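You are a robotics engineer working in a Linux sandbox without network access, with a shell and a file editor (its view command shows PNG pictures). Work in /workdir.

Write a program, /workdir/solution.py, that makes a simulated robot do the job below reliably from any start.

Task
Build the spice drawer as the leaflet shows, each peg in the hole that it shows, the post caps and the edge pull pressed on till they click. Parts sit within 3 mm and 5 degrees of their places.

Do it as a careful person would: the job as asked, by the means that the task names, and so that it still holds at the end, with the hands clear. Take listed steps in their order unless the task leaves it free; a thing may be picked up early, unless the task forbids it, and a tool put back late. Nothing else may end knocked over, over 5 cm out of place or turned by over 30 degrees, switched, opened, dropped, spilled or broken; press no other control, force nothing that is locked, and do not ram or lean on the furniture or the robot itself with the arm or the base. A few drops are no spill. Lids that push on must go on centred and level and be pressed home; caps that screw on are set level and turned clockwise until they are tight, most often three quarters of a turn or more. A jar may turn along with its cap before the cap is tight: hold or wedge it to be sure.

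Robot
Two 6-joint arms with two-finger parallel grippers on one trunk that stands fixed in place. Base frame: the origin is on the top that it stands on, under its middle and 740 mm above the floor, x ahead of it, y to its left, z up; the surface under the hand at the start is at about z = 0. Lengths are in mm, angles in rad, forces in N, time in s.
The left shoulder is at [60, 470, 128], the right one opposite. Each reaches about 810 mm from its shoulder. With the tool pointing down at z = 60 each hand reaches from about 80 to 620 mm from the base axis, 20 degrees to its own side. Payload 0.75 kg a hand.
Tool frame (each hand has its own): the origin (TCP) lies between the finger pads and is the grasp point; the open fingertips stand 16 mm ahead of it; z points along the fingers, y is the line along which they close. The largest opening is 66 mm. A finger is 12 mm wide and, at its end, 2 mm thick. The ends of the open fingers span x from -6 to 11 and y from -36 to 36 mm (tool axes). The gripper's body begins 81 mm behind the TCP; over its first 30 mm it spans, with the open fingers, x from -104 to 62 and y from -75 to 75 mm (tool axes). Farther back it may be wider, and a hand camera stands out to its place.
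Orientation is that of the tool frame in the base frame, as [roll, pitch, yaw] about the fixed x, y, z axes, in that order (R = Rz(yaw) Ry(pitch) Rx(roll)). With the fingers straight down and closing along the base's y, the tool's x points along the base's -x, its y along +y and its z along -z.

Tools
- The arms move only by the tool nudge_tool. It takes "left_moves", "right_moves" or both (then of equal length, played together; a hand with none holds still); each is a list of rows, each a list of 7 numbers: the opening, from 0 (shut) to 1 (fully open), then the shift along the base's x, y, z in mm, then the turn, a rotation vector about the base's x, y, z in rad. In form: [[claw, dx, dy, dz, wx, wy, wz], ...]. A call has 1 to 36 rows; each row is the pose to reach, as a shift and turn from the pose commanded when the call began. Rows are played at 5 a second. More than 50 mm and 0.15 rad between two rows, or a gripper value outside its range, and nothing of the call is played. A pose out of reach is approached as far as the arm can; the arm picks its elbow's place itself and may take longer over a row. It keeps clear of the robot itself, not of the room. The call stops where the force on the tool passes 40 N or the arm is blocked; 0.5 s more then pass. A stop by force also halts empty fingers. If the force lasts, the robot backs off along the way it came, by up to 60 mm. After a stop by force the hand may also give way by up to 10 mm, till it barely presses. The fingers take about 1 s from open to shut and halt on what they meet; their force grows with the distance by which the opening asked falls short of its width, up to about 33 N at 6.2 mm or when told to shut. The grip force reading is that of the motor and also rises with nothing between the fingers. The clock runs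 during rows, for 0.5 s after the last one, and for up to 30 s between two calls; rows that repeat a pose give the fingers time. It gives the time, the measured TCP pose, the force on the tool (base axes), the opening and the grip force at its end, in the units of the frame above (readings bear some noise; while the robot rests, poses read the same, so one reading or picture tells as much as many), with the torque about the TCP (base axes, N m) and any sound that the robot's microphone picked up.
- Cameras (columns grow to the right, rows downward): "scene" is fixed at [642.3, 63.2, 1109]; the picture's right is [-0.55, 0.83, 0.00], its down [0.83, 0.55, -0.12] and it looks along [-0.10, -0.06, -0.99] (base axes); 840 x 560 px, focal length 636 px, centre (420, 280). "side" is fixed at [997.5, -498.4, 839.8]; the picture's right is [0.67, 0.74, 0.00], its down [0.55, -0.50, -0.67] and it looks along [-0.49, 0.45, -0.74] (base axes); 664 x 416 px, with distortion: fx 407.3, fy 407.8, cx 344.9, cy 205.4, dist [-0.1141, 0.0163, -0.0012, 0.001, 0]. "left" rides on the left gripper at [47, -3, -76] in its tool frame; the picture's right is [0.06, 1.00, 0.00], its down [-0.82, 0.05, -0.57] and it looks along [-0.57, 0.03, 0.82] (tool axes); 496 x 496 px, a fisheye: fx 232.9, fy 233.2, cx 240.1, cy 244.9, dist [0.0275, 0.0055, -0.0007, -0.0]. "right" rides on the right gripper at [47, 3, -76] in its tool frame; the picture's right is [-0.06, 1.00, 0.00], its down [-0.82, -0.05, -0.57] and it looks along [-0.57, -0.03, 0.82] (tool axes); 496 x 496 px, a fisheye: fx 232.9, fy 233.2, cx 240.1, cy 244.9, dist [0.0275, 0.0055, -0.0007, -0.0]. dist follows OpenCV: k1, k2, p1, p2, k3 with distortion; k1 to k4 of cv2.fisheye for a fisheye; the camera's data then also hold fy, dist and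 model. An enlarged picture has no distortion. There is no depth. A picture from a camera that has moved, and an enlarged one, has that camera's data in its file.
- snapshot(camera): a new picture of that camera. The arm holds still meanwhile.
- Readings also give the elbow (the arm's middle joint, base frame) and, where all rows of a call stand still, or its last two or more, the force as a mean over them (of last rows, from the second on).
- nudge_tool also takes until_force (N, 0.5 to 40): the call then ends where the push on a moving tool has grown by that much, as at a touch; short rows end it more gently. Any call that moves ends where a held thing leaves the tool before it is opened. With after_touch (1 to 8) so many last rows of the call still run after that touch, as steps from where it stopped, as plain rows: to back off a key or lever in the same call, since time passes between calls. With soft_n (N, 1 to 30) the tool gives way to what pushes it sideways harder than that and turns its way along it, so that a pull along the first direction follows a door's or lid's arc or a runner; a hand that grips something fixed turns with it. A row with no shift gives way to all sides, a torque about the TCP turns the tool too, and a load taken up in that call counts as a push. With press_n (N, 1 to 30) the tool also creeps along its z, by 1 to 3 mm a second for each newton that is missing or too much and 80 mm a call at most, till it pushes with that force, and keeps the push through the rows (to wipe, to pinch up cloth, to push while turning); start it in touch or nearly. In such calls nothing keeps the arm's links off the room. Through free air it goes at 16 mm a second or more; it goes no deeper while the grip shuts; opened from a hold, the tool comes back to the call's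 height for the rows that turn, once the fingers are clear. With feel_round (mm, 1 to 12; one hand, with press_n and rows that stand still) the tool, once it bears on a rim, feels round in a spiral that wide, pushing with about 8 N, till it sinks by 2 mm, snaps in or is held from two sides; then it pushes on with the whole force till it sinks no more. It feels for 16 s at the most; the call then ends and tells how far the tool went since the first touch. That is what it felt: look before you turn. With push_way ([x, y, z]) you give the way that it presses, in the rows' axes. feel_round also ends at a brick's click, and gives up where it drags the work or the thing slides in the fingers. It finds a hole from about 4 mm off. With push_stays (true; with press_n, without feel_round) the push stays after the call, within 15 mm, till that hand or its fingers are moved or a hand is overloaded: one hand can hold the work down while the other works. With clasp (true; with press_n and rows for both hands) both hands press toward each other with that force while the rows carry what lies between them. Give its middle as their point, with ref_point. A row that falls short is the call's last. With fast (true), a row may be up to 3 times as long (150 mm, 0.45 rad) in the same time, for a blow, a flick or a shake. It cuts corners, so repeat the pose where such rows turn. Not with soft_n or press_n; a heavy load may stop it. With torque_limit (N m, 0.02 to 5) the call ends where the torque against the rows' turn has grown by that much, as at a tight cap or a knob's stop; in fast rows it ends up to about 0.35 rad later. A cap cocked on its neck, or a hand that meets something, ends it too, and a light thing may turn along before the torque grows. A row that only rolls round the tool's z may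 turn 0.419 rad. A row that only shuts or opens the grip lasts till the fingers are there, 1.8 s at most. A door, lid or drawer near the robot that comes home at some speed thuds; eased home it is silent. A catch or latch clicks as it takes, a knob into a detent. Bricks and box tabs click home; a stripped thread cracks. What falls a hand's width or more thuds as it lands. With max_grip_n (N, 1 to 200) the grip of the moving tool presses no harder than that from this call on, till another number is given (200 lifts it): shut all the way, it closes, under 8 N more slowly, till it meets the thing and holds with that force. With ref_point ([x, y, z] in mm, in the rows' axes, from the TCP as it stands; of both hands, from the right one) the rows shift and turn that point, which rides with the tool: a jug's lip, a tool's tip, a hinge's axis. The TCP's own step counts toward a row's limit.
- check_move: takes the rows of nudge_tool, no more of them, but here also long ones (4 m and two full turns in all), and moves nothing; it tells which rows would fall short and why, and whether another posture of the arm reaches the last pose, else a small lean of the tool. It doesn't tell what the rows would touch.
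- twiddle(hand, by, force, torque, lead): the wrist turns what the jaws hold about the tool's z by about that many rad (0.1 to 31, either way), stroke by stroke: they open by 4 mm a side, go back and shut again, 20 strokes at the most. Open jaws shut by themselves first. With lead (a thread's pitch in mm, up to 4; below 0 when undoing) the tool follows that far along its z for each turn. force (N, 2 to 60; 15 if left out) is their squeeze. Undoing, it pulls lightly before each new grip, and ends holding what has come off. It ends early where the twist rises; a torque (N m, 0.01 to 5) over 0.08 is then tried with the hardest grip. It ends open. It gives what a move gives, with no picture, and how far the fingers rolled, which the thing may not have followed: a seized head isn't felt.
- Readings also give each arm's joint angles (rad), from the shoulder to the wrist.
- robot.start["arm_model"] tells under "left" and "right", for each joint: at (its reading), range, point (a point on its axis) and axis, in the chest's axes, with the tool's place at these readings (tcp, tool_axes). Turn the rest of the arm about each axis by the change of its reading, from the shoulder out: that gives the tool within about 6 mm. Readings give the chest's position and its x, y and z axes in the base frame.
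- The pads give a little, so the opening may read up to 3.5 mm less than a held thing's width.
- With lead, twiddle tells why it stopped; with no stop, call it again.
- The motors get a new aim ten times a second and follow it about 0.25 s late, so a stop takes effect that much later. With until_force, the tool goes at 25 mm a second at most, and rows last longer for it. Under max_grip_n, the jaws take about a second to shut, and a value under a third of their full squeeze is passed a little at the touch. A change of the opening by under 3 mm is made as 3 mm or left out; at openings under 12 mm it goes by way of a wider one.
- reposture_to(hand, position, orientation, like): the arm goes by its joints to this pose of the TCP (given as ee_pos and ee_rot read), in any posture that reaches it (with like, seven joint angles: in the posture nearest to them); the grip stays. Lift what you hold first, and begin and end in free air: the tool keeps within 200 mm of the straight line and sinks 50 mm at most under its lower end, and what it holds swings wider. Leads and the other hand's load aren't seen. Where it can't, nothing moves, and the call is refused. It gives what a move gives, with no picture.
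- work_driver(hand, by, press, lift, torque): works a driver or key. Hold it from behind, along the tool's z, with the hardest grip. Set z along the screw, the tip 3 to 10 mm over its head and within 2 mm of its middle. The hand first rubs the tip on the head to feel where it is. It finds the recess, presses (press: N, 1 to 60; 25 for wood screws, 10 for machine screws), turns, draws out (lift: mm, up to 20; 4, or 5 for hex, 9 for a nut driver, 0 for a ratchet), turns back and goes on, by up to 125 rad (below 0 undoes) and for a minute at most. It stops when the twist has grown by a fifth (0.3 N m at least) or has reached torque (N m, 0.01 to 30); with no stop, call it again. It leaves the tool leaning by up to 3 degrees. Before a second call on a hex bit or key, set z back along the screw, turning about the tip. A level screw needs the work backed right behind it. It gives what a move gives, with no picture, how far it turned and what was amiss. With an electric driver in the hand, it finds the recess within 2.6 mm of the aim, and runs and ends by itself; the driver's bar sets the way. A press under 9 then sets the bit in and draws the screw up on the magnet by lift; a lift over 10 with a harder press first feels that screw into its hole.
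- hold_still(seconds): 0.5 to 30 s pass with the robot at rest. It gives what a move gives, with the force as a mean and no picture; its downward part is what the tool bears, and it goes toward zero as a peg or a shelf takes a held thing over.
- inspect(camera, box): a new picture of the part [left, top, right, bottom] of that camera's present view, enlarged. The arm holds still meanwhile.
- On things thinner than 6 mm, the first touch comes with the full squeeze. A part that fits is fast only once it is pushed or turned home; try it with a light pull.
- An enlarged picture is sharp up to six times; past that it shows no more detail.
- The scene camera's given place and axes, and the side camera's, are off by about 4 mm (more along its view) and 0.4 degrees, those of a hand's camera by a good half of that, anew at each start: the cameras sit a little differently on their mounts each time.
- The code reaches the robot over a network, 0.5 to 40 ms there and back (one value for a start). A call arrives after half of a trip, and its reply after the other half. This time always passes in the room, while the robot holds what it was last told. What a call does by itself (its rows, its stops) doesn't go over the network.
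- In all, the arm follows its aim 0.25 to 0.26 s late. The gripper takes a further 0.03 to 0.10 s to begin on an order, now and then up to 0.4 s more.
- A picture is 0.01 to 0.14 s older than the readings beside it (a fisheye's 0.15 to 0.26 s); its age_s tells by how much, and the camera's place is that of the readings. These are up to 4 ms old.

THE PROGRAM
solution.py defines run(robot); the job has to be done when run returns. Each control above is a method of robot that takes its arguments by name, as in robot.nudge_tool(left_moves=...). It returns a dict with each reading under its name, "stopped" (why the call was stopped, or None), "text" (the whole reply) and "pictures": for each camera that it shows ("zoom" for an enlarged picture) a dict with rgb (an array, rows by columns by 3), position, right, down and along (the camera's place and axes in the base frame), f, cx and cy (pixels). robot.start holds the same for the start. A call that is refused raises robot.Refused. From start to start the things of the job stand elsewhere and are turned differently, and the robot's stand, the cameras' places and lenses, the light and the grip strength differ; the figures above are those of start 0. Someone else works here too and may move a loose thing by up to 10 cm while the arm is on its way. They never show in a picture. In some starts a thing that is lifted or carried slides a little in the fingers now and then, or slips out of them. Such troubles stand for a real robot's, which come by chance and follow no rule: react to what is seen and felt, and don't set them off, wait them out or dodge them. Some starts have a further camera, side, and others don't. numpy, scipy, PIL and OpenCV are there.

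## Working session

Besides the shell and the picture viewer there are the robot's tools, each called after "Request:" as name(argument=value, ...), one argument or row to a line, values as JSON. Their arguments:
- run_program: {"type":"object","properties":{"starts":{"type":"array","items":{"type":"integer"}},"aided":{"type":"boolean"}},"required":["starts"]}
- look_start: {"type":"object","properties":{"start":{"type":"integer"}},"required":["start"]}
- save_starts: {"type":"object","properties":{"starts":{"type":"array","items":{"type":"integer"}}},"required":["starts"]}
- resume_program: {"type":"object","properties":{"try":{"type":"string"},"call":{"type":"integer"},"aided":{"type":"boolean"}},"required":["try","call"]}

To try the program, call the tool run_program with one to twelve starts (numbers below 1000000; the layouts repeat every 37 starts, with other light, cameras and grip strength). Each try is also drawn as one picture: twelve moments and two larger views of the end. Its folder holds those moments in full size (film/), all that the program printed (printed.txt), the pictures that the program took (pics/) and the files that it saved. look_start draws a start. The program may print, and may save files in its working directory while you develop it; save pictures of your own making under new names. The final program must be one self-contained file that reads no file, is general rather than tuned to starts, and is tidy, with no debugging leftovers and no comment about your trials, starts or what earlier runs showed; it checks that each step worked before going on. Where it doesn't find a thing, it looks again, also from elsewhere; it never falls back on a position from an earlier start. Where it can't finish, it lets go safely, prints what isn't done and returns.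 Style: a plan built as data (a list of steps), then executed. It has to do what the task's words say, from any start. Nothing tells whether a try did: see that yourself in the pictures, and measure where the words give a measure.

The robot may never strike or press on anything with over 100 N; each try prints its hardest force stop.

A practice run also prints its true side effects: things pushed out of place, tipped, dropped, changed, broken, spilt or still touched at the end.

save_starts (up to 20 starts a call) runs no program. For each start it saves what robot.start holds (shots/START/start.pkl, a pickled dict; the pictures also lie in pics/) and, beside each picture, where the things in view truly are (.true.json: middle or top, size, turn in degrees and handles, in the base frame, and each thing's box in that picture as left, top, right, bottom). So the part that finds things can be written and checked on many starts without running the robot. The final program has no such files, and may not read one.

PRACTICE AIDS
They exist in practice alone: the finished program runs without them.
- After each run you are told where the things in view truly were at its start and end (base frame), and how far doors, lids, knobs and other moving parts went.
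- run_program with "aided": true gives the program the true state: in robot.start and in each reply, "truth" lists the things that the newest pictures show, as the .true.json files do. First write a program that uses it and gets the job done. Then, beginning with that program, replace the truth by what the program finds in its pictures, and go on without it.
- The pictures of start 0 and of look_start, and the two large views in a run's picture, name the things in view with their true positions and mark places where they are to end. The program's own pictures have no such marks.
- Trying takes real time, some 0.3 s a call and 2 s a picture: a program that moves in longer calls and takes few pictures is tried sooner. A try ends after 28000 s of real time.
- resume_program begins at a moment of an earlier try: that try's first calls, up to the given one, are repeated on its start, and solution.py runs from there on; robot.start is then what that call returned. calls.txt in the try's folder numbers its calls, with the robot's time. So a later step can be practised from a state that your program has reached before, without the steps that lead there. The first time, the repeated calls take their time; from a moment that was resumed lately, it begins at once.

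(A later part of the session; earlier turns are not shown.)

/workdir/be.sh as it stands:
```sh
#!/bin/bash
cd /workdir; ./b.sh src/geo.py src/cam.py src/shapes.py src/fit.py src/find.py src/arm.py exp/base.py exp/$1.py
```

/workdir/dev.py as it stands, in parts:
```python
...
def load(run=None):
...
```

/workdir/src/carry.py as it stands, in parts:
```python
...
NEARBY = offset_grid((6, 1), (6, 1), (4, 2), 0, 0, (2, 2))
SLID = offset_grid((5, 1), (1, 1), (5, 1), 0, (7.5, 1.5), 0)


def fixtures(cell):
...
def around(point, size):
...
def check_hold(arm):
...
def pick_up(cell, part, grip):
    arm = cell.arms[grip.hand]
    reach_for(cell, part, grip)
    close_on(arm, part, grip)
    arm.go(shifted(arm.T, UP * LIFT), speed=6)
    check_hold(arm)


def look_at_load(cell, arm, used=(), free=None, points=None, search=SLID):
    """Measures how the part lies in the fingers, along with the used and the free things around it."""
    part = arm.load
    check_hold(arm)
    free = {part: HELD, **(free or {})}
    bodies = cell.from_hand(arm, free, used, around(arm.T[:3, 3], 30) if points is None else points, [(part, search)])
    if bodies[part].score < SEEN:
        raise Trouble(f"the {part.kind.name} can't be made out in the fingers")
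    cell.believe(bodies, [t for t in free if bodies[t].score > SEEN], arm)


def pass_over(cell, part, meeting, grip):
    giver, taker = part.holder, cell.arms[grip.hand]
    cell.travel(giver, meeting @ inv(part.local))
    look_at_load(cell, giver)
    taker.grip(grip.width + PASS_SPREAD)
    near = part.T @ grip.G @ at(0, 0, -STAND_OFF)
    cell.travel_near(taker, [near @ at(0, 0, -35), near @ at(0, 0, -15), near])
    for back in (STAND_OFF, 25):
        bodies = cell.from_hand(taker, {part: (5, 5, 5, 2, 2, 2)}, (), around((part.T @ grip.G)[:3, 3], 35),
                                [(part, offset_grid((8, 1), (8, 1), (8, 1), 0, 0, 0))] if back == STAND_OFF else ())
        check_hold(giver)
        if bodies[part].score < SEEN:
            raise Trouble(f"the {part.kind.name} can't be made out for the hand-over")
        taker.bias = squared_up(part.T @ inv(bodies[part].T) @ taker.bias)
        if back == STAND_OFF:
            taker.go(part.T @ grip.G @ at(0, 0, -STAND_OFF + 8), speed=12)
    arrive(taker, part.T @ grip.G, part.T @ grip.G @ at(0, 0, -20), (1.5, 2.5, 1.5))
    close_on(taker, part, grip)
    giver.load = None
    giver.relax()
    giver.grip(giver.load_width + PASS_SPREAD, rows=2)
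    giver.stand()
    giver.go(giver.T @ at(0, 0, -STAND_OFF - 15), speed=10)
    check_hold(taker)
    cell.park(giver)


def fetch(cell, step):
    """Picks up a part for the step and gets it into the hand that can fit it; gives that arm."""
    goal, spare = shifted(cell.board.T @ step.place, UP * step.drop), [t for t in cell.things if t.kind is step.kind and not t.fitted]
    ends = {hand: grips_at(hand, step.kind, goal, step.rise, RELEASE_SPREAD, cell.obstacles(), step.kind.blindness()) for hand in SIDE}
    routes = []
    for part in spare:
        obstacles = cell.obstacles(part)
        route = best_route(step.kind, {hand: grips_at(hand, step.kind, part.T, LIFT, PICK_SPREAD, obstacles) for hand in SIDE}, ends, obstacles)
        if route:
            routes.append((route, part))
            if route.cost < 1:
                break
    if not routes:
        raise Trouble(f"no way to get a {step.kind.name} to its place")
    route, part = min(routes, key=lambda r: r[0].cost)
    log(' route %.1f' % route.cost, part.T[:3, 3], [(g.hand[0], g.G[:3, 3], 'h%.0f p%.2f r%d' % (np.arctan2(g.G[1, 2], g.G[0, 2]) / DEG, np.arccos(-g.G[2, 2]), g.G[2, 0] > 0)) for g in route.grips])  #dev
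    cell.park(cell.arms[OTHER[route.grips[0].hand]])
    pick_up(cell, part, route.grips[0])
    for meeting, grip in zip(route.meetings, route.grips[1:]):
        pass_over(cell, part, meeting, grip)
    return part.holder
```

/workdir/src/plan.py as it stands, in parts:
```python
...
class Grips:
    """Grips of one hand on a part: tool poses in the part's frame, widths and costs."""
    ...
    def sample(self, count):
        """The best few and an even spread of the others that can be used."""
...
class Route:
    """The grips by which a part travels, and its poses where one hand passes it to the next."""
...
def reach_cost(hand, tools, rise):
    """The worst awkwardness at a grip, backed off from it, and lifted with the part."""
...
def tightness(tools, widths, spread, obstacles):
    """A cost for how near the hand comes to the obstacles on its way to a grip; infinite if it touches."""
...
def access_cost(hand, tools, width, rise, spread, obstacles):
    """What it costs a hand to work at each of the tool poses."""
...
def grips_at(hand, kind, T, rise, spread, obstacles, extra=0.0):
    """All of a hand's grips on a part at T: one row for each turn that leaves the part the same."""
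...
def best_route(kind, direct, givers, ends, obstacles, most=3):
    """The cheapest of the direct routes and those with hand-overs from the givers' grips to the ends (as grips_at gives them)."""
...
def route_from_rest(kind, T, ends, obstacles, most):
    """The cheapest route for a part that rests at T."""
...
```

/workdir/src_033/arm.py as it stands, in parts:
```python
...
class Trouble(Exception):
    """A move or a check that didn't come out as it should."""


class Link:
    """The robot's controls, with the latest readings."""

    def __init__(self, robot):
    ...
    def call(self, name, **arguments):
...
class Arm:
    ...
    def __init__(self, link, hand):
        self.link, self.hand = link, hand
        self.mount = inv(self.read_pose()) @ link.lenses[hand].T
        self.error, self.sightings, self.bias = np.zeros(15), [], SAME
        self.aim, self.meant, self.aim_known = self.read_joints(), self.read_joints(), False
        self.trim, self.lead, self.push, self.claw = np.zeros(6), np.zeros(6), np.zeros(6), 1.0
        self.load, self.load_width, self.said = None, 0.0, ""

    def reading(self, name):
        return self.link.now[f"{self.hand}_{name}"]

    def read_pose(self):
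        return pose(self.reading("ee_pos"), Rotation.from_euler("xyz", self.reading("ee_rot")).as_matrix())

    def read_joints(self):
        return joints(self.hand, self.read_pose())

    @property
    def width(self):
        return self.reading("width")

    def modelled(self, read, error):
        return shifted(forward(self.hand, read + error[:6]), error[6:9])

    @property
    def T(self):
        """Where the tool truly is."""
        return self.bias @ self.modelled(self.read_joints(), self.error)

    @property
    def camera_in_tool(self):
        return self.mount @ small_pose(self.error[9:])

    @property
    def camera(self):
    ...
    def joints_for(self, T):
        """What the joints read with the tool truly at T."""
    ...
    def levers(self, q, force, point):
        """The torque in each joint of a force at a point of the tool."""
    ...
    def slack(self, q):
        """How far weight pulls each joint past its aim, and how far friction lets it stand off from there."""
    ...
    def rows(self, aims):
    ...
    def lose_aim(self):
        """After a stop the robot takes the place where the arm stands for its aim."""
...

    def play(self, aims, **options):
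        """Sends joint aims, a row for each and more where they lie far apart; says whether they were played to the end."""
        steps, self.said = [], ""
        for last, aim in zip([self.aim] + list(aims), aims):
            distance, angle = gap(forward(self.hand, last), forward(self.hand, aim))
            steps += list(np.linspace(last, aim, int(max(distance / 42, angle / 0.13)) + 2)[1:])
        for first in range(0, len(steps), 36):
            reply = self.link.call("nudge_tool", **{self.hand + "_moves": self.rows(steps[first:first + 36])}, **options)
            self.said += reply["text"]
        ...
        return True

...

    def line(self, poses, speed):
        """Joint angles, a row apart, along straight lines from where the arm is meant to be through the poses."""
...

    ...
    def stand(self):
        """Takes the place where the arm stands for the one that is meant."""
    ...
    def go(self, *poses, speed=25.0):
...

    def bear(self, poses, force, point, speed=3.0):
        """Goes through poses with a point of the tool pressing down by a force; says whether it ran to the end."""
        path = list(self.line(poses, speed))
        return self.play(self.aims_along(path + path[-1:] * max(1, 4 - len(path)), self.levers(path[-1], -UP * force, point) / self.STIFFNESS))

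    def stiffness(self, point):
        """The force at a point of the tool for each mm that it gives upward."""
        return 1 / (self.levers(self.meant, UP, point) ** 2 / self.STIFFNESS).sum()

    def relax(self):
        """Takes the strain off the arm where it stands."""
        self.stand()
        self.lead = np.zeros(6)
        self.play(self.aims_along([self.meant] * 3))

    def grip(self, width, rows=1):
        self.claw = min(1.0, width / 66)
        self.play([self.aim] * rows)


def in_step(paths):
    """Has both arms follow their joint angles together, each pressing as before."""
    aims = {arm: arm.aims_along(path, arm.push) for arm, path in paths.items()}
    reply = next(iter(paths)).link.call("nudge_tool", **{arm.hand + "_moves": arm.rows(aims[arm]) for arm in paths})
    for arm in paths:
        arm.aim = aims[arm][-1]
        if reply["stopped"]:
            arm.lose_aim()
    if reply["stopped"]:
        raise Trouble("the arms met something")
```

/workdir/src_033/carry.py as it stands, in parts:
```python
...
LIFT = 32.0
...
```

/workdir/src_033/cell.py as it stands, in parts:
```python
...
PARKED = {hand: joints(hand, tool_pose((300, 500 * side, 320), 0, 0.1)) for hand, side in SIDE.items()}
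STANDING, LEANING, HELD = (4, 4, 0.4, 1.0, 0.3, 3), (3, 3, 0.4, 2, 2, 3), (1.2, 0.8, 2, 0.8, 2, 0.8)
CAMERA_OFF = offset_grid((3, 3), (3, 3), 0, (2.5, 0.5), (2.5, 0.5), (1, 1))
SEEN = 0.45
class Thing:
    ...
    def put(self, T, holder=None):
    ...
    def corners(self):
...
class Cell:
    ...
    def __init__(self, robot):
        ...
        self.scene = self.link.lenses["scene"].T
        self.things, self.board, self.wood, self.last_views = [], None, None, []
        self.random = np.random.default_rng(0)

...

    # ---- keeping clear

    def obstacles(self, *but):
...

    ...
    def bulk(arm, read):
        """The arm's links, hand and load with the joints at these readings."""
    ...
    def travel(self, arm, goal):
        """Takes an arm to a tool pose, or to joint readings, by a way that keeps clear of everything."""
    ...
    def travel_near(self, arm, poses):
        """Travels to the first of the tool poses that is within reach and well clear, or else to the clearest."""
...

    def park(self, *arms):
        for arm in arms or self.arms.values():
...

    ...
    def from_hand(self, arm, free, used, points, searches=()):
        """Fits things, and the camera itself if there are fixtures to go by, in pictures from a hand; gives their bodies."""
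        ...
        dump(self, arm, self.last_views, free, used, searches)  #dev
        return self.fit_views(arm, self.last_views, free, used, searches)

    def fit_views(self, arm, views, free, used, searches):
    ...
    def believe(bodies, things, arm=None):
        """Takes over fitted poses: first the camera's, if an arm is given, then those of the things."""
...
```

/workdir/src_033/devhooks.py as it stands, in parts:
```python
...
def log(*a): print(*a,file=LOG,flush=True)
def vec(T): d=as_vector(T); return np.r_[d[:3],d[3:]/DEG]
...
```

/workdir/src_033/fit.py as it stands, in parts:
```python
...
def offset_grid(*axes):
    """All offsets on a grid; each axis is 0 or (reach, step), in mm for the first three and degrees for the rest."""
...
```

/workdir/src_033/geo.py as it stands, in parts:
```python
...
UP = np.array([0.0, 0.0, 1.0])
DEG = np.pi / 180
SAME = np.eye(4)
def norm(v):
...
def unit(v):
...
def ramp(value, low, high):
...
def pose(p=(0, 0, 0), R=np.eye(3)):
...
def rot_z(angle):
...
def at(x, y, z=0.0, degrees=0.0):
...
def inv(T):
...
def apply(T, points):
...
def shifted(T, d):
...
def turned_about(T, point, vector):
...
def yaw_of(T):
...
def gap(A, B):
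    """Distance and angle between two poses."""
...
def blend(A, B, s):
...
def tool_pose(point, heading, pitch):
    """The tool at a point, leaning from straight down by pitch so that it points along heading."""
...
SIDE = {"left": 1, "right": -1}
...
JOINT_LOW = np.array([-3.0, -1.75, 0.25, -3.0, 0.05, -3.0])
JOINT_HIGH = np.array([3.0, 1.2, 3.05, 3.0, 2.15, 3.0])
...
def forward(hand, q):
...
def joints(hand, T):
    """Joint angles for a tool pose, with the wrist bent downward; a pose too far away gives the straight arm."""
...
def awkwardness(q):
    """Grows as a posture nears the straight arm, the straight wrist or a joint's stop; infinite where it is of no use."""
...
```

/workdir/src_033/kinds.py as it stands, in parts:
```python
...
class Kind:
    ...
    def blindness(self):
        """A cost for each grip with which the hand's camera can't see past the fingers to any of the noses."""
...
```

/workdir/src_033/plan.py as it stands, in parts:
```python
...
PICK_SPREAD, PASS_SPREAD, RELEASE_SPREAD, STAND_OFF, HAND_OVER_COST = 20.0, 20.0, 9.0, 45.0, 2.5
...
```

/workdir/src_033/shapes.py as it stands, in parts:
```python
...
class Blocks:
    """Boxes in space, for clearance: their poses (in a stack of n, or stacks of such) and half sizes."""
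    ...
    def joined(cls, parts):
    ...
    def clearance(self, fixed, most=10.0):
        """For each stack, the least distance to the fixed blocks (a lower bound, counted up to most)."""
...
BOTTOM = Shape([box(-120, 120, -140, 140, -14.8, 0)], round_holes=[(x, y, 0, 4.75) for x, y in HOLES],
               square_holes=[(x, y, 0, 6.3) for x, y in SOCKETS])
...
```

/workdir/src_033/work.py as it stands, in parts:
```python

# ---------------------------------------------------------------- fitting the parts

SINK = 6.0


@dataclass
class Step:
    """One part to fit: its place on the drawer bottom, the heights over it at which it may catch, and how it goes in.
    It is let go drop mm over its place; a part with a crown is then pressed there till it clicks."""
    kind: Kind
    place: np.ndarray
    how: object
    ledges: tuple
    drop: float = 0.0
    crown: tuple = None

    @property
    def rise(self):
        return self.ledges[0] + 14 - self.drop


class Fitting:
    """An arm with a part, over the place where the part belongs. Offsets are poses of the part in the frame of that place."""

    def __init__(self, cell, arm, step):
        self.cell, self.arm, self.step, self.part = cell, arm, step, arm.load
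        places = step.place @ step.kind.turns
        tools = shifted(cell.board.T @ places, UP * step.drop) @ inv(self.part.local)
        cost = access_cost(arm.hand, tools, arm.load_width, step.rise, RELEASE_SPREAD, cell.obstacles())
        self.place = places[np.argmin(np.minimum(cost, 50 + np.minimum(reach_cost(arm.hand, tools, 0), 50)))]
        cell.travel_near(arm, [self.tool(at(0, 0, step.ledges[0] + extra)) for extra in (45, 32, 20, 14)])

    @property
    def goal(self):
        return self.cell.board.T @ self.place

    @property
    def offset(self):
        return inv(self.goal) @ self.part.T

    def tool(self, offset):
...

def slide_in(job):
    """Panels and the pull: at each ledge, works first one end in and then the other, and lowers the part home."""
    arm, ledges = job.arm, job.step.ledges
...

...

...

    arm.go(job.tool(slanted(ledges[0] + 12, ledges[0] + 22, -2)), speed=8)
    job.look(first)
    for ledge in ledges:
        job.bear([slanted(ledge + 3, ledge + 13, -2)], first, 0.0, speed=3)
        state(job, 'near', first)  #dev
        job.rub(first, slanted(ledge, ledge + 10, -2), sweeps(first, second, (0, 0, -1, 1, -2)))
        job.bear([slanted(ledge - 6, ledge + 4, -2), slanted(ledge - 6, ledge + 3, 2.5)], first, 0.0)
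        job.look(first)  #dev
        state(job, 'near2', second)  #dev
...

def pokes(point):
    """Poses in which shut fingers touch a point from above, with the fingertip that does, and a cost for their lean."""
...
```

```bash
cd /workdir && python3 - <<'EOF'
s=open('src/arm.py').read()
s=s.replace('''    """A move or a check that didn't come out as it should."""
''','''    """A move or a check that didn't come out as it should."""


class NoWay(Trouble):
    """No arm can bring a part to its place as things stand."""
''')
s=s.replace('''self.load, self.load_width, self.said = None, 0.0, ""''','''self.load, self.load_width = None, 0.0''')
a=s.index('    def play('); b=s.index('    def line(')
s=s[:a]+'''    def play(self, aims):
        return play(self.link, {self: aims})

    def aims_along(self, path, forces=(0, 0, 0), point=(0, 0, 0)):
        """Aims that lead each joint along the path by as much as friction holds it back, with a point of the tool pushing, eased in."""
        aims, before = [], self.push
        for i, (q, force) in enumerate(zip(path, np.broadcast_to(forces, (len(path), 3)))):
            sag, friction = self.slack(q)
            self.push = before + (self.levers(q, force, point) / self.STIFFNESS - before) * min(1, (i + 1) / min(4, len(path)))
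            self.lead = np.clip(self.lead + 4 * (q - self.meant), -friction, friction)
            self.meant = q
            aims.append(np.clip(q + self.lead + self.push - sag, JOINT_LOW, JOINT_HIGH))
        return aims

'''+s[b:]
a=s.index('    def bear(')
s=s[:a]+'''    def bear(self, poses, force, point, speed=3.0):
        """Goes through poses with a point of the tool pushing by a force; says whether it ran to the end."""
        path = list(self.line(poses, speed))
        return self.play(self.aims_along(path + path[-1:] * max(1, 4 - len(path)), force, point))

    def give(self, point):
        """The matrix that tells how far a point of the tool gives to a force."""
        J = np.array([self.levers(self.meant, axis, point) for axis in np.eye(3)])
        return J / self.STIFFNESS @ J.T

    def slack_aims(self):
        """Aims that take the strain off the arm where it stands."""
        self.stand()
        self.lead = np.zeros(6)
        return self.aims_along([self.meant] * 4)

    def relax(self):
        self.play(self.slack_aims())

    def grip(self, width, rows=1):
        self.claw = min(1.0, width / 66)
        self.play([self.aim] * rows)


def play(link, aims):
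    """Sends the arms' joint aims together, a row for each and more where they lie far apart; says whether all were played."""
    arms, steps = list(aims), []
    way = np.array([[arm.aim, *aims[arm]] for arm in arms]).transpose(1, 0, 2)
    for last, aim in zip(way, way[1:]):
        distance, angle = np.max([gap(forward(arm.hand, a), forward(arm.hand, b)) for arm, a, b in zip(arms, last, aim)], 0)
        steps += list(np.linspace(last, aim, int(max(distance / 42, angle / 0.13)) + 2)[1:])
    for first in range(0, len(steps), 36):
        batch = dict(zip(arms, np.transpose(steps[first:first + 36], (1, 0, 2))))
        stopped = link.call("nudge_tool", **{arm.hand + "_moves": arm.rows(batch[arm]) for arm in arms})["stopped"]
        for arm in arms:
            arm.aim = batch[arm][-1]
            if stopped:
                arm.lose_aim()
        if stopped:
            return False
    return True
'''
open('src/arm.py','w').write(s)

s=open('src/cell.py').read()
s=s.replace("self.things, self.board, self.wood, self.last_views = [], None, None, []","self.things, self.board, self.wood, self.last_views = [], None, {}, []")
s=s.replace('''    # ---- keeping clear
''','''    @property
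    def drawer(self):
        """The drawer bottom and all that is fitted to it."""
        return [t for t in self.things if t is self.board or t.fitted]

    def loose(self, kind):
        return [t for t in self.things if t.kind is kind and not t.fitted]

    # ---- keeping clear
''')
s=s.replace('''    def park(self, *arms):''','''    def back_off(self, arm):
        """Takes a hand straight out from among things: upward, or if empty along its fingers where that is clearer."""
        arm.stand()
        ways = []
        for way in [UP] + ([] if arm.load else [-arm.T[:3, 2]]):
            poses = shifted(arm.T, np.arange(0, 125, 8)[:, None] * way)
            read = arm.joints_for(poses)
            room = self.bulk(arm, read).clearance(self.obstacles(), 8.0)
            last = np.argmax(room - 100 * (read[:, 2] < min(0.45, read[0, 2])))
            ways.append((room[1:last + 1].min(initial=8.0), last, poses[last]))
        _, last, T = max(ways, key=lambda way: way[0])
        if last:
            arm.go(T, speed=6)

    def park(self, *arms):''')
s=s.replace('''        return self.fit_views(arm, self.last_views, free, used, searches)
''','''        bodies = self.fit_views(arm, self.last_views, free, used, searches)
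        for group in ([t for t in used if t not in free], [t for t in used if t is self.board]):
            scores, counts = np.array([(bodies[t].score, bodies[t].count) for t in group]).reshape(-1, 2).T
            if counts.sum() > 80 and scores @ counts < SEEN * counts.sum():
                raise Trouble("things aren't where they were")
        return bodies
''')
open('src/cell.py','w').write(s)

s=open('src/carry.py').read()
s=s.replace('''    arm.go(shifted(arm.T, UP * LIFT), speed=6)
    check_hold(arm)
''','''    arm.go(shifted(arm.T, UP * LIFT), speed=6)
    look_at_load(cell, arm)
    cell.back_off(arm)
''')
s=s.replace("giver.grip(giver.load_width + PASS_SPREAD, rows=2)","giver.grip(giver.load_width + RELEASE_SPREAD, rows=2)")
a=s.index('def fetch(')
s=s[:a]+'''def find_route(cell, step):
    """A part for the step, be it in a hand or at rest, and the way for it to the hand that can fit it."""
    kind, obstacles, ends = step.kind, cell.obstacles(), {}
    for hand in SIDE:
        ends[hand] = grips_at(hand, kind, cell.board.T @ step.release, step.rise, RELEASE_SPREAD, obstacles, kind.blindness())
        ends[hand].cost += step.strain(hand, cell.board.T, ends[hand].G)
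    for arm in cell.arms.values():
        if arm.load:
            cost = step.costs(cell, arm).min()
            grip = Grips(arm.hand, inv(arm.load.local)[None], np.array([arm.load_width]), np.zeros(1))
            return arm.load, best_route(kind, [Route(cost, [grip[0]], [])], {arm.hand: grip}, ends, obstacles)
    best = None, Route(np.inf, [], [])
    for most in (1, 3):
        for part in cell.loose(kind):
            best = min(best, (part, route_from_rest(kind, part.T, ends, cell.obstacles(part), most)), key=lambda way: way[1].cost)
            if best[1].cost < 1:
                break
        if np.isfinite(best[1].cost):
            break
    return best


def fetch(cell, step):
    """Gets a part for the step into the hand that can fit it; gives that arm."""
    if not cell.loose(step.kind):
        raise Trouble(f"no {step.kind.name} was found")
    part, route = find_route(cell, step)
    if np.isinf(route.cost):
        raise NoWay(f"there is no way to get a {step.kind.name} to its place")
    log(' route %.1f' % route.cost, part.T[:3, 3], [(g.hand[0], g.G[:3, 3], 'h%.0f p%.2f r%d' % (np.arctan2(g.G[1, 2], g.G[0, 2]) / DEG, np.arccos(-g.G[2, 2]), g.G[2, 0] > 0)) for g in route.grips])  #dev
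    if not isinstance(part.holder, Arm):
        pick_up(cell, part, route.grips[0])
    for meeting, grip in zip(route.meetings, route.grips[1:]):
        pass_over(cell, part, meeting, grip)
    return part.holder


def set_down(cell, arm):
    """Lays what a hand holds on a free spot of the table, as flat as it can, and lets go of it."""
    part = arm.load
    grid = np.meshgrid(np.arange(200, 651, 50), SIDE[arm.hand] * np.arange(100, 551, 50), np.arange(-150, 181, 30) * DEG)
    x, y, yaw = (a.ravel() for a in grid)
    poses = np.concatenate([pose(np.c_[x, y, 0 * x]) @ rot_z(yaw) @ rest for rest in part.kind.rests + [pose(R=part.T[:3, :3])]])
    poses[:, 2, 3] -= (poses[:, 2, :3] @ part.kind.shape.corners.T).min(1) + poses[:, 2, 3]
    cost = access_cost(arm.hand, poses @ inv(part.local), arm.load_width, LIFT, RELEASE_SPREAD, cell.obstacles())
    room = part.kind.shape.blocks.at(shifted(poses, UP * 20)).clearance(cell.obstacles(), 20.0)
    room = np.minimum(room, part.kind.shape.blocks.at(poses).clearance(Blocks.joined([t.kind.shape.blocks.at(t.T) for t in cell.things if t is not part]), 20.0))
    T = poses[np.argmin(np.minimum(cost, 1e3) + 1e3 * (room < 15) + np.linspace(0, 5, len(poses)))]
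    cell.travel(arm, shifted(T, UP * LIFT) @ inv(part.local))
    arm.bear([T @ inv(part.local)], -UP, (0, 0, 0), speed=4)
    release(arm, T)


def release(arm, T, holder=None):
    """Opens the fingers on a part that rests at T, and draws them back."""
    arm.relax()
    arm.load.put(T, holder)
    arm.load = None
    arm.grip(arm.load_width + RELEASE_SPREAD, rows=2)
    arm.go(arm.T @ at(0, 0, -STAND_OFF), speed=7)
'''
open('src/carry.py','w').write(s)

s=open('src/work.py').read()
slide_in=s[s.index('def slide_in'):s.index('def pokes')].replace('job.look(first)  #dev','job.look(first)').replace('"""Panels and the pull:','"""Panels:')
slide_in=slide_in.replace('''    job.look(first)


''','''    job.look(first)
    job.check_seat(first, second)


''')
s='''

# ---------------------------------------------------------------- fitting the parts

SINK = 6.0


@dataclass
class Step:
    """One part to fit: its place on the drawer bottom, how it goes in, and the heights over its place at which it may catch.
    It is let go drop mm over its place, and brought in with its outer side lowered by the angle dip."""
    kind: Kind
    place: np.ndarray
    how: object
    ledges: tuple
    drop: float = 0.0
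    dip: float = 0.0
    part: Thing = None

    def __str__(self):
        return f"the {self.kind.name} at ({self.place[0, 3]:.0f}, {self.place[1, 3]:.0f}) on the drawer bottom"

    @property
    def release(self):
        return shifted(self.place, UP * self.drop)

    @property
    def rise(self):
        return self.ledges[0] + 14 - self.drop

    @property
    def outward(self):
        return unit(np.sign(self.place[:3, 3]) * (1, 1, 0))

    def strain(self, hand, board, G):
        """What it costs a hand with these grips to dip the part."""
        dipped = turned_about(self.place, self.place[:3, 3], np.cross(UP, self.outward) * self.dip)
        return awkwardness(joints(hand, board @ dipped @ G)) / 2 if self.dip else 0.0

    def costs(self, cell, arm):
        """What it costs an arm to fit its load as it holds it, for each turn that leaves the part the same."""
        G = self.kind.turns @ inv(arm.load.local)
        cost = access_cost(arm.hand, cell.board.T @ self.release @ G, arm.load_width, self.rise, RELEASE_SPREAD, cell.obstacles())
        return cost + self.strain(arm.hand, cell.board.T, G)


class Fitting:
    """An arm with a part, over the place where the part belongs. Offsets are poses of the part in the frame of that place."""

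    def __init__(self, cell, arm, step):
        self.cell, self.arm, self.step, self.part = cell, arm, step, arm.load
        places = step.place @ step.kind.turns
        reach = reach_cost(arm.hand, cell.board.T @ places @ inv(self.part.local), 0)
        self.place = places[np.argmin(np.minimum(step.costs(cell, arm), 50 + np.minimum(reach, 50)))]
        self.outward = step.outward @ self.place[:3, :3]
        cell.travel_near(arm, [self.tool(at(0, 0, step.ledges[0] + extra)) for extra in (45, 32, 20, 14)])
        self.look(np.zeros(3))

    @property
    def goal(self):
        return self.cell.board.T @ self.place

    @property
    def offset(self):
        return inv(self.goal) @ self.part.T

    def tool(self, offset):
        return self.goal @ offset @ inv(self.part.local)

    def where(self, point):
        """How far a point of the part is from where it belongs."""
        return apply(self.offset, point) - point

    def look(self, nose):
        points = np.vstack([around(apply(T, nose), 22) for T in (self.part.T, self.goal @ at(0, 0, self.step.ledges[0]))])
        look_at_load(self.cell, self.arm, self.cell.drawer, points)
        state(self, 'look', nose)  #dev

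    def try_bearing(self, offsets, point, force=None, aside=(0, 0, 0), speed=2.0):
        """Goes through the offsets with a point of the part pressing down (lightly, unless a force is given) and aside."""
        point = apply(self.part.local, point)
        force = SINK / self.arm.give(point)[2, 2] if force is None else force
        ran = self.arm.bear([self.tool(o) for o in offsets], self.goal[:3, :3] @ aside - UP * force, point, speed)
        check_hold(self.arm)
        return ran

    def bear(self, *how, **more):
        if not self.try_bearing(*how, **more):
            raise Trouble(f"the {self.part.kind.name} met with too much force")

    def rub(self, nose, offset, strokes):
        """Sets the nose down as in offset, and runs through the strokes till it sinks in."""
        ledge = (apply(offset, nose) - nose)[2]
        for stroke in [[SAME]] + strokes:
            self.bear([move @ offset for move in stroke], nose)
            state(self, 'rub', nose)  #dev
            if self.where(nose)[2] < ledge - SINK / 2:
                return
        raise Trouble(f"the {self.part.kind.name} didn't find its way in")

    def check_seat(self, *points):
        for point in points:
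            miss = self.where(point)
            if miss[2] > self.step.drop + (6 if self.step.drop else 3) or norm(miss[:2]) > 6:
                raise Trouble(f"the {self.part.kind.name} didn't go home")


def state(job, tag, nose=(0, 0, 0)):  #dev
    log('  ', tag, job.where(nose), 'tilt', vec(job.offset)[3:], 'F', np.array(job.arm.reading('wrist_force')), 'call', CALLS[0])  #dev


def push_in(job):
    """Pegs and posts: lowers the part on to its hole, and rubs it round till it sinks in."""
    arm, ledge = job.arm, job.step.ledges[0]
    nose = np.array([0, 0, -ledge])
    arm.go(job.tool(at(0, 0, ledge + 14)), speed=8)
    job.look(nose)
    arm.go(job.tool(at(0, 0, ledge + 3)), speed=3)
    state(job, 'near', nose)  #dev
    ring = np.exp(1j * np.linspace(0, 2 * np.pi, 13))
    job.rub(nose, at(0, 0, ledge), [[at(radius * p.real, radius * p.imag) for p in ring] + [SAME] for radius in (1.5, 3, 4.5, 6, 8)])
    job.bear([at(*job.where(nose)[:2])], nose, 6.0)
    state(job, 'home', nose)  #dev
    job.check_seat(nose)


'''+slide_in+'''def hook_over(job, nose, slant=SAME):
    """Dips a rim over the outer side of its seat, draws it in against that side, and levels it till the inner rim drops too."""
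    ledge, out = job.step.ledges[0], job.outward

    def dipped(aside, height, share=1.0):
        return shifted(turned_about(SAME, nose, np.cross(UP, out) * job.step.dip * share) @ slant, out * aside + UP * height)

    job.arm.go(job.tool(dipped(0, ledge + 14, 0.5)), speed=8)
    job.look(nose)
    job.arm.go(job.tool(dipped(5, ledge + 6)), speed=3)
    state(job, 'near', nose)  #dev
    job.bear([dipped(5, ledge)], nose, 1.2)
    state(job, 'down', nose)  #dev
    for pull in (2.0, 3.0):
        job.bear([dipped(-3, ledge)], nose, 1.2, -pull * out)
        state(job, 'drawn', nose)  #dev
        job.bear([dipped(-3, ledge, -0.2)], nose, 1.5, -pull * out)
        state(job, 'level', nose)  #dev
        job.bear([dipped(0, ledge - 4, 0)], nose, 2.0)
        state(job, 'back', nose)  #dev
        if job.where(nose)[2] < ledge - 3:
            return
    raise Trouble(f"the {job.part.kind.name} didn't slip over its seat")


def press_home(job):
    """Presses harder and harder, keeping the part centred, till it has been felt to snap down."""
    aside, levels, middle = np.zeros(2), [], np.zeros(3)
    for force in range(4, 41, 4):
        if not job.try_bearing([at(*aside, 1)], middle, force):
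            break
        aside -= 0.7 * job.where(middle)[:2]
        levels.append(job.where(middle)[2])
        state(job, 'force %d' % force)  #dev
        felt = job.arm.reading("wrist_force")[2]
        if felt > (27 if (np.diff(levels[1:]) < -0.6).any() else 33) or levels[-1] < -3:
            break
    job.arm.relax()
    job.look(middle)
    job.check_seat(middle)


def cap_on(job):
    hook_over(job, np.array([0, 0, -job.step.ledges[0]]))
    press_home(job)


def pull_on(job):
    """Sets the pull astride the front with one end low, slides that end against the end of the notch, and lowers the other."""
    along = np.array([0, 1, 0]) * np.sign((inv(job.goal) @ job.arm.T)[1, 2] + 1e-9) * -1
    end = 40 * along
    slant = shifted(turned_about(SAME, end, np.cross(UP, along) * 4 * DEG), -4 * along)
    hook_over(job, end - UP * job.step.ledges[0], slant)
    job.bear([slant], end, 2.0)
    state(job, 'sunk', end)  #dev
    job.look(end)
    job.bear([shifted(slant, 6 * along)], end, 1.5, 1.5 * along)
    state(job, 'slid', end)  #dev
    job.bear([pose(2 * along)], np.zeros(3), 2.0, 1.0 * along)
    state(job, 'flat', end)  #dev
    job.look(end)
    press_home(job)


def fit_part(cell, step):
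    """Fetches a part, fits it, lets go and checks how it sits."""
    arm = fetch(cell, step)
    job = Fitting(cell, arm, step)
    step.how(job)
    part, part.fitted = job.part, True
    release(arm, job.goal, cell.board)
    body = cell.from_hand(arm, {part: (2, 2, 3, 2, 2, 3)}, cell.drawer, around(apply(arm.T, (0, 0, STAND_OFF)), 40))[part]
    distance, angle = gap(body.T, job.goal)
    if body.score < SEEN or distance > 4 or angle > 6 * DEG:
        log('  NOT SEATED?', body.score, distance, angle / DEG)  #dev
    step.part = part
    cell.park(arm)


# ---------------------------------------------------------------- sliding the drawer within reach

FINGERTIP, SQUEEZE = np.array([0.0, 0.0, 14.0]), 8.0


def stances(cell, steps):
    """Poses for the drawer near its present one, with a cost for how hard the steps that are left would be there; the best first."""
    start = cell.board.T
    poses = np.array([pose((x, y, 0)) @ start @ rot_z(degrees * DEG) for x in (0, -10, -20, -30) for y in range(-24, 25, 12) for degrees in range(-24, 25, 3)])
    others = Blocks.joined([t.kind.shape.blocks.at(t.T) for t in cell.things if t not in cell.drawer])
    room = np.min([BOTTOM.blocks.at(np.array([blend(start, T, s) for T in poses])).clearance(others) for s in (0.5, 1)], 0)
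    distance, angle = np.array([gap(start, T) for T in poses]).T
    cost = np.where(distance + angle > 1e-3, 1 + 2 * ramp(room, 10, 4) + 100 * (room < 3) + distance / 40 + angle, 0)
    built = [BOTTOM.blocks]
    for step in steps:
        if step.part is None:
            G, width, weakness = step.kind.grips
            G = (step.kind.turns[:, None] @ G).reshape(-1, 4, 4)
            width, weakness = np.tile(width, len(step.kind.turns)), np.tile(weakness + step.kind.blindness(), len(step.kind.turns))
            some = cell.random.permutation(np.flatnonzero((G[:, 2, 2] < 0) & (weakness < 4)))[:500]
            weakness = weakness[some] + tightness(step.release @ G[some], width[some], RELEASE_SPREAD, Blocks.joined(built))
            grips = Grips("", G[some], width[some], weakness).sample(120)
            least = np.min([(reach_cost(hand, poses[:, None] @ step.release @ grips.G, step.rise) + step.strain(hand, poses[:, None], grips.G)
                             + grips.cost).min(1) for hand in SIDE], 0)
            cost += np.minimum(least, 10) ** 2 / 4
        built.append(step.kind.shape.blocks.at(step.place))
    log('  stance', vec(inv(start) @ poses[cost.argmin()]), '%.1f' % cost.min(), 'room %.1f' % room[cost.argmin()], 'as is %.1f' % cost[(distance + angle).argmin()])  #dev
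    return poses[np.argsort(cost)]


def pinch_poses(cell, goal):
    """For each hand, the tool's pose on the drawer bottom with its shut fingers just off the side edge; None if there is no room."""
    board, holds = cell.board, {}
    heading, pitch, roll = (a.ravel() for a in np.meshgrid(np.arange(-180, 180, 10) * DEG, np.arange(0.1, 1.05, 0.1), (0, np.pi)))
    skew = 40 * np.clip(yaw_of(inv(board.T) @ goal) / (10 * DEG), -1, 1)
    for hand, side in SIDE.items():
        tools = np.concatenate([tool_pose((x - side * skew, 148 * side, -10), heading, pitch) @ rot_z(roll) @ pose(-FINGERTIP) for x in (-40, -15, 10)])
        own = Blocks.joined([t.kind.shape.blocks.at(t.local if t.fitted else SAME) for t in cell.drawer])
        cost = tightness(shifted(tools, (0, 4 * side, 0)), np.zeros(len(tools)), 0, own) + 6 * (tools[:, 1, 2] * side + 0.45) ** 2
        cost += np.max([access_cost(hand, blend(board.T, goal, s) @ tools, 0, 40, 0, cell.obstacles(*cell.drawer)) for s in (0, 0.5, 1)], 0)
        if np.isinf(cost.min()):
            return None
        holds[cell.arms[hand]] = tools[cost.argmin()]
        log('  pinch', hand, '%.1f' % cost.min(), apply(tools[cost.argmin()], FINGERTIP), tools[cost.argmin()][:3, 2] * 10)  #dev
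    return holds


def slide_drawer(cell, goal, holds):
    """Pinches the drawer bottom by its side edges between both hands' fingertips and slides it to a new pose."""
    board, start = cell.board, cell.board.T
    for arm, hold in holds.items():
        beside = start @ shifted(hold, (0, 4 * SIDE[arm.hand], 0))
        arm.grip(0)
        cell.travel_near(arm, [beside @ at(0, 0, -back) for back in (70, STAND_OFF)])
        cell.believe(cell.from_hand(arm, {}, cell.drawer + fixtures(cell), around(apply(beside, FINGERTIP), 60)), [], arm)
        arm.go(beside @ at(0, 0, -STAND_OFF), beside, speed=6)
    drag = {arm: np.zeros(3) for arm in holds}

    def push(way, squeeze):
        aims = {arm: arm.aims_along(arm.joints_for(way @ hold), drag[arm] - way[:, :3, 1] * SIDE[arm.hand] * squeeze, FINGERTIP) for arm, hold in holds.items()}
        if not play(cell.link, aims):
            raise Trouble("the arms met something as they slid the drawer")
        log('  tips', [apply(inv(way[-1]) @ arm.T, FINGERTIP) for arm in holds], [np.array(arm.reading('wrist_force')) for arm in holds], [d.copy() for d in drag.values()])  #dev

    holds = {arm: shifted(hold, (0, -6 * SIDE[arm.hand], 0)) for arm, hold in holds.items()}
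    for squeeze in (1.0, SQUEEZE / 2):
        push(np.array([start] * 6), squeeze)
    holds = {arm: inv(start) @ arm.T for arm in holds}
    push(np.array([start] * 6), SQUEEZE)
    tips, done = np.array([apply(hold, FINGERTIP) for hold in holds.values()]), 0.0
    for share in (0.2, 0.5, 0.8, 1, 1, 1):
        meant = blend(start, goal, share)
        push(np.array([blend(start, goal, s) for s in np.linspace(done, share, 9)[1:]] + [meant]), SQUEEZE)
        now = np.array([apply(inv(meant) @ arm.T, FINGERTIP) for arm in holds])
        if abs(norm(now[0] - now[1]) - norm(tips[0] - tips[1])) > 14 or np.abs(now[:, 2] - tips[:, 2]).max() > 10:
            raise Trouble("the drawer bottom slipped from between the fingertips")
        swing = rot_z(np.cross(unit(tips[0] - tips[1]), unit(now[0] - now[1]))[2])
        board.put(meant @ shifted(swing, (now - apply(swing, tips)).mean(0) * (1, 1, 0)))
        distance, angle = gap(board.T, goal)
        log('  slid', share, vec(inv(meant) @ board.T))  #dev
        if distance < 3 and angle < DEG:
            break
        for arm, tip in zip(holds, tips):
            drag[arm][:2] += 0.8 * np.linalg.solve(arm.give(FINGERTIP)[:2, :2], (apply(meant, tip) - apply(board.T, tip))[:2])
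            drag[arm] *= min(1, 0.6 * SQUEEZE / max(norm(drag[arm]), 1e-9))
        done = share
    play(cell.link, {arm: arm.slack_aims() for arm in holds})
    for arm in holds:
        aside = shifted(arm.T, board.T[:3, 1] * 5 * SIDE[arm.hand])
        arm.go(aside, aside @ at(0, 0, -STAND_OFF), speed=6)
    cell.park()
    log('  believed', vec(inv(goal) @ board.T))  #dev
    follow_board(cell)
    log('  seen', vec(inv(goal) @ board.T))  #dev


def bring_within_reach(cell, steps):
    """Slides the drawer, if need be, to where the steps that are left can best be done."""
    for goal in stances(cell, steps)[:12]:
        if max(gap(goal, cell.board.T)) < 1e-3:
            return
        holds = pinch_poses(cell, goal)
        if holds:
            slide_drawer(cell, goal, holds)
            return
'''
open('src/work.py','w').write(s)
s=open('src/carry.py').read()
a=s.index('def look_at_load'); b=s.index('def pass_over')
s=s[:a]+'''def look_at_load(cell, arm, used=(), points=None):
    """Measures how the part lies in the fingers, and where the hand is among the used things."""
    part = arm.load
    for search in (SLID, SLID_FAR):
        check_hold(arm)
        bodies = cell.from_hand(arm, {part: HELD if search is SLID else SHIFTED}, used, around(arm.T[:3, 3], 30) if points is None else points, [(part, search)])
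        if bodies[part].score > SEEN:
            return cell.believe(bodies, [part], arm)
    raise Trouble(f"the {part.kind.name} can't be made out in the fingers")


'''+s[b:]
s=s.replace("SLID = offset_grid((5, 1), (1, 1), (5, 1), 0, (7.5, 1.5), 0)\n","SLID = offset_grid((5, 1), (1, 1), (5, 1), 0, (7.5, 1.5), 0)\nSLID_FAR = offset_grid((24, 1.5), 0, (24, 1.5), 0, (45, 1.5), 0)\n")
open('src/carry.py','w').write(s)
s=open('src/cell.py').read()
s=s.replace("STANDING, LEANING, HELD = (4, 4, 0.4, 1.0, 0.3, 3), (3, 3, 0.4, 2, 2, 3), (1.2, 0.8, 2, 0.8, 2, 0.8)","STANDING, LEANING = (4, 4, 0.4, 1.0, 0.3, 3), (3, 3, 0.4, 2, 2, 3)\nHELD, SHIFTED = (1.2, 0.8, 2, 0.8, 2, 0.8), (12, 1, 12, 2, 20, 2)")
open('src/cell.py','w').write(s)
EOF
grep -n "def dump" -A6 src/devhooks.py | head; grep -n "wood" src/*.py
```

```text
51:def dump(cell,arm,views,free,used,searches):
52-    if os.environ.get('DEVLOG'): return
53-    import hashlib; ix=cell.things.index
54-    pickle.dump(dict(snapshot_state(cell),hand=arm.hand,views=[dict(v.__dict__,cache={},rgb=hashlib.md5(np.ascontiguousarray(v.rgb).tobytes()).hexdigest()) for v in views],
55-        free={ix(t):s for t,s in free.items()},used=[ix(t) for t in used],searches=[(ix(t),np.abs(o).max(0)) for t,o in searches]),open('%s/%03d.pkl'%(PICDIR,SHOT[0]+1),'wb'))
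56-def restore(robot,path):
57-    d=pickle.load(open(path,'rb')); cell=Cell.__new__(Cell); L=cell.link=Link.__new__(Link); L.robot=robot; L.now=dict(robot.start if robot else d['now']); L.lenses={}
src/cell.py:48:        self.things, self.board, self.wood, self.last_views = [], None, {}, []
src/devhooks.py:44:    return dict(things=[(t.kind.name,t.local,ref(t.holder),t.fitted) for t in cell.things],board=ref(cell.board),scene=cell.scene,wood=cell.wood,calls=CALLS[0],
src/devhooks.py:59:    cell.arms={h:Arm(L,h) for h in SIDE}; cell.scene,cell.wood,cell.random=d['scene'],d['wood'],np.random.default_rng(0); CALLS[0]=d['calls']
src/find.py:19:def wood_tint(view, camera, board):
src/survey.py:32:    cell.scene, cell.board, cell.wood = camera.T, cell.add(BOTTOM_KIND, board.T), wood_tint(view, camera.T, board.T)
src/survey.py:42:    return likeness(view.tint - cell.wood, colour) * (1 - cv2.dilate(known, np.ones((3, 3))))
```

```bash
cd /workdir && ls && wc -l src/*.py && cat bd.sh && cat rp.py
```

```text
__pycache__
b.sh
bd.sh
be.sh
dev.py
dims.py
exp
last
mont.py
pics
py
rp.py
runs
shots
solution.py
src
src_027
src_033
start0
v
   233 src/arm.py
    97 src/cam.py
   173 src/carry.py
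   206 src/cell.py
    73 src/devhooks.py
   118 src/find.py
   215 src/fit.py
   162 src/geo.py
   107 src/kinds.py
   152 src/plan.py
   206 src/shapes.py
   161 src/survey.py
   345 src/work.py
  2248 total
#!/bin/bash
# dev build: bd.sh RUNFILE [RESUME_PKL] [LAST]
cd /workdir; { cat src/{geo,cam,shapes,fit,find,kinds,plan,arm,cell,survey,carry,work,devhooks}.py; echo "RESUME='$2'; LAST=${3:-99}"; cat exp/$1.py; } > solution.py; python3 -m py_compile solution.py
"""offline replay of from_hand dumps"""
import os,sys,glob,hashlib,pickle,json
os.environ['DEVLOG']='/tmp/devlog.txt'; os.environ['DEVPIC']='/tmp/seen'
for _f in 'geo cam shapes fit find kinds plan arm cell survey carry work devhooks'.split():
    exec(compile(open(f'/workdir/src/{_f}.py').read(),f'/workdir/src/{_f}.py','exec'))
np.set_printoptions(precision=1, suppress=True, linewidth=200)
def pic_index(run):
    f=run+'/index.pkl'
    if not os.path.exists(f):
        pickle.dump({hashlib.md5(np.ascontiguousarray(cv2.imread(p)[...,::-1]).tobytes()).hexdigest():p for p in glob.glob(run+'/pics/*.png')},open(f,'wb'))
    return pickle.load(open(f,'rb'))
def case(run,n):
    run=glob.glob('/workdir/runs/%s*'%run)[0] if not os.path.isdir(run) else run
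    cell,d=restore(None,'%s/seen/%03d.pkl'%(run,n)); ix=pic_index(run); views=[]
    for v in d['views']:
        w=View.__new__(View); w.__dict__.update(v); w.rgb=np.ascontiguousarray(cv2.imread(ix[v['rgb']])[...,::-1]); views.append(w)
    T=cell.things
    return cell,cell.arms[d['hand']],views,{T[i]:s for i,s in d['free'].items()},[T[i] for i in d['used']],[(T[i],o) for i,o in d['searches']]
def cases(run): return sorted(int(os.path.basename(p)[:3]) for p in glob.glob('/workdir/runs/%s*/seen/*.pkl'%run))
def residuals(sight,body,view,reach=4):
    """edge points (body frame), outward-signed misses in mm, ok mask"""
    P,D=sight.outline(body,view,3); X,uv,n=sight.normals(body,view,P,D); pl,st=sight.steps(view,uv,n,reach)
    G=np.stack([((view.project(X+0.05*e)-uv)*n).sum(1)/0.05 for e in np.eye(3)],1)@sight.in_camera(body)[:3,:3]
    return P,D,G,pl,st
```

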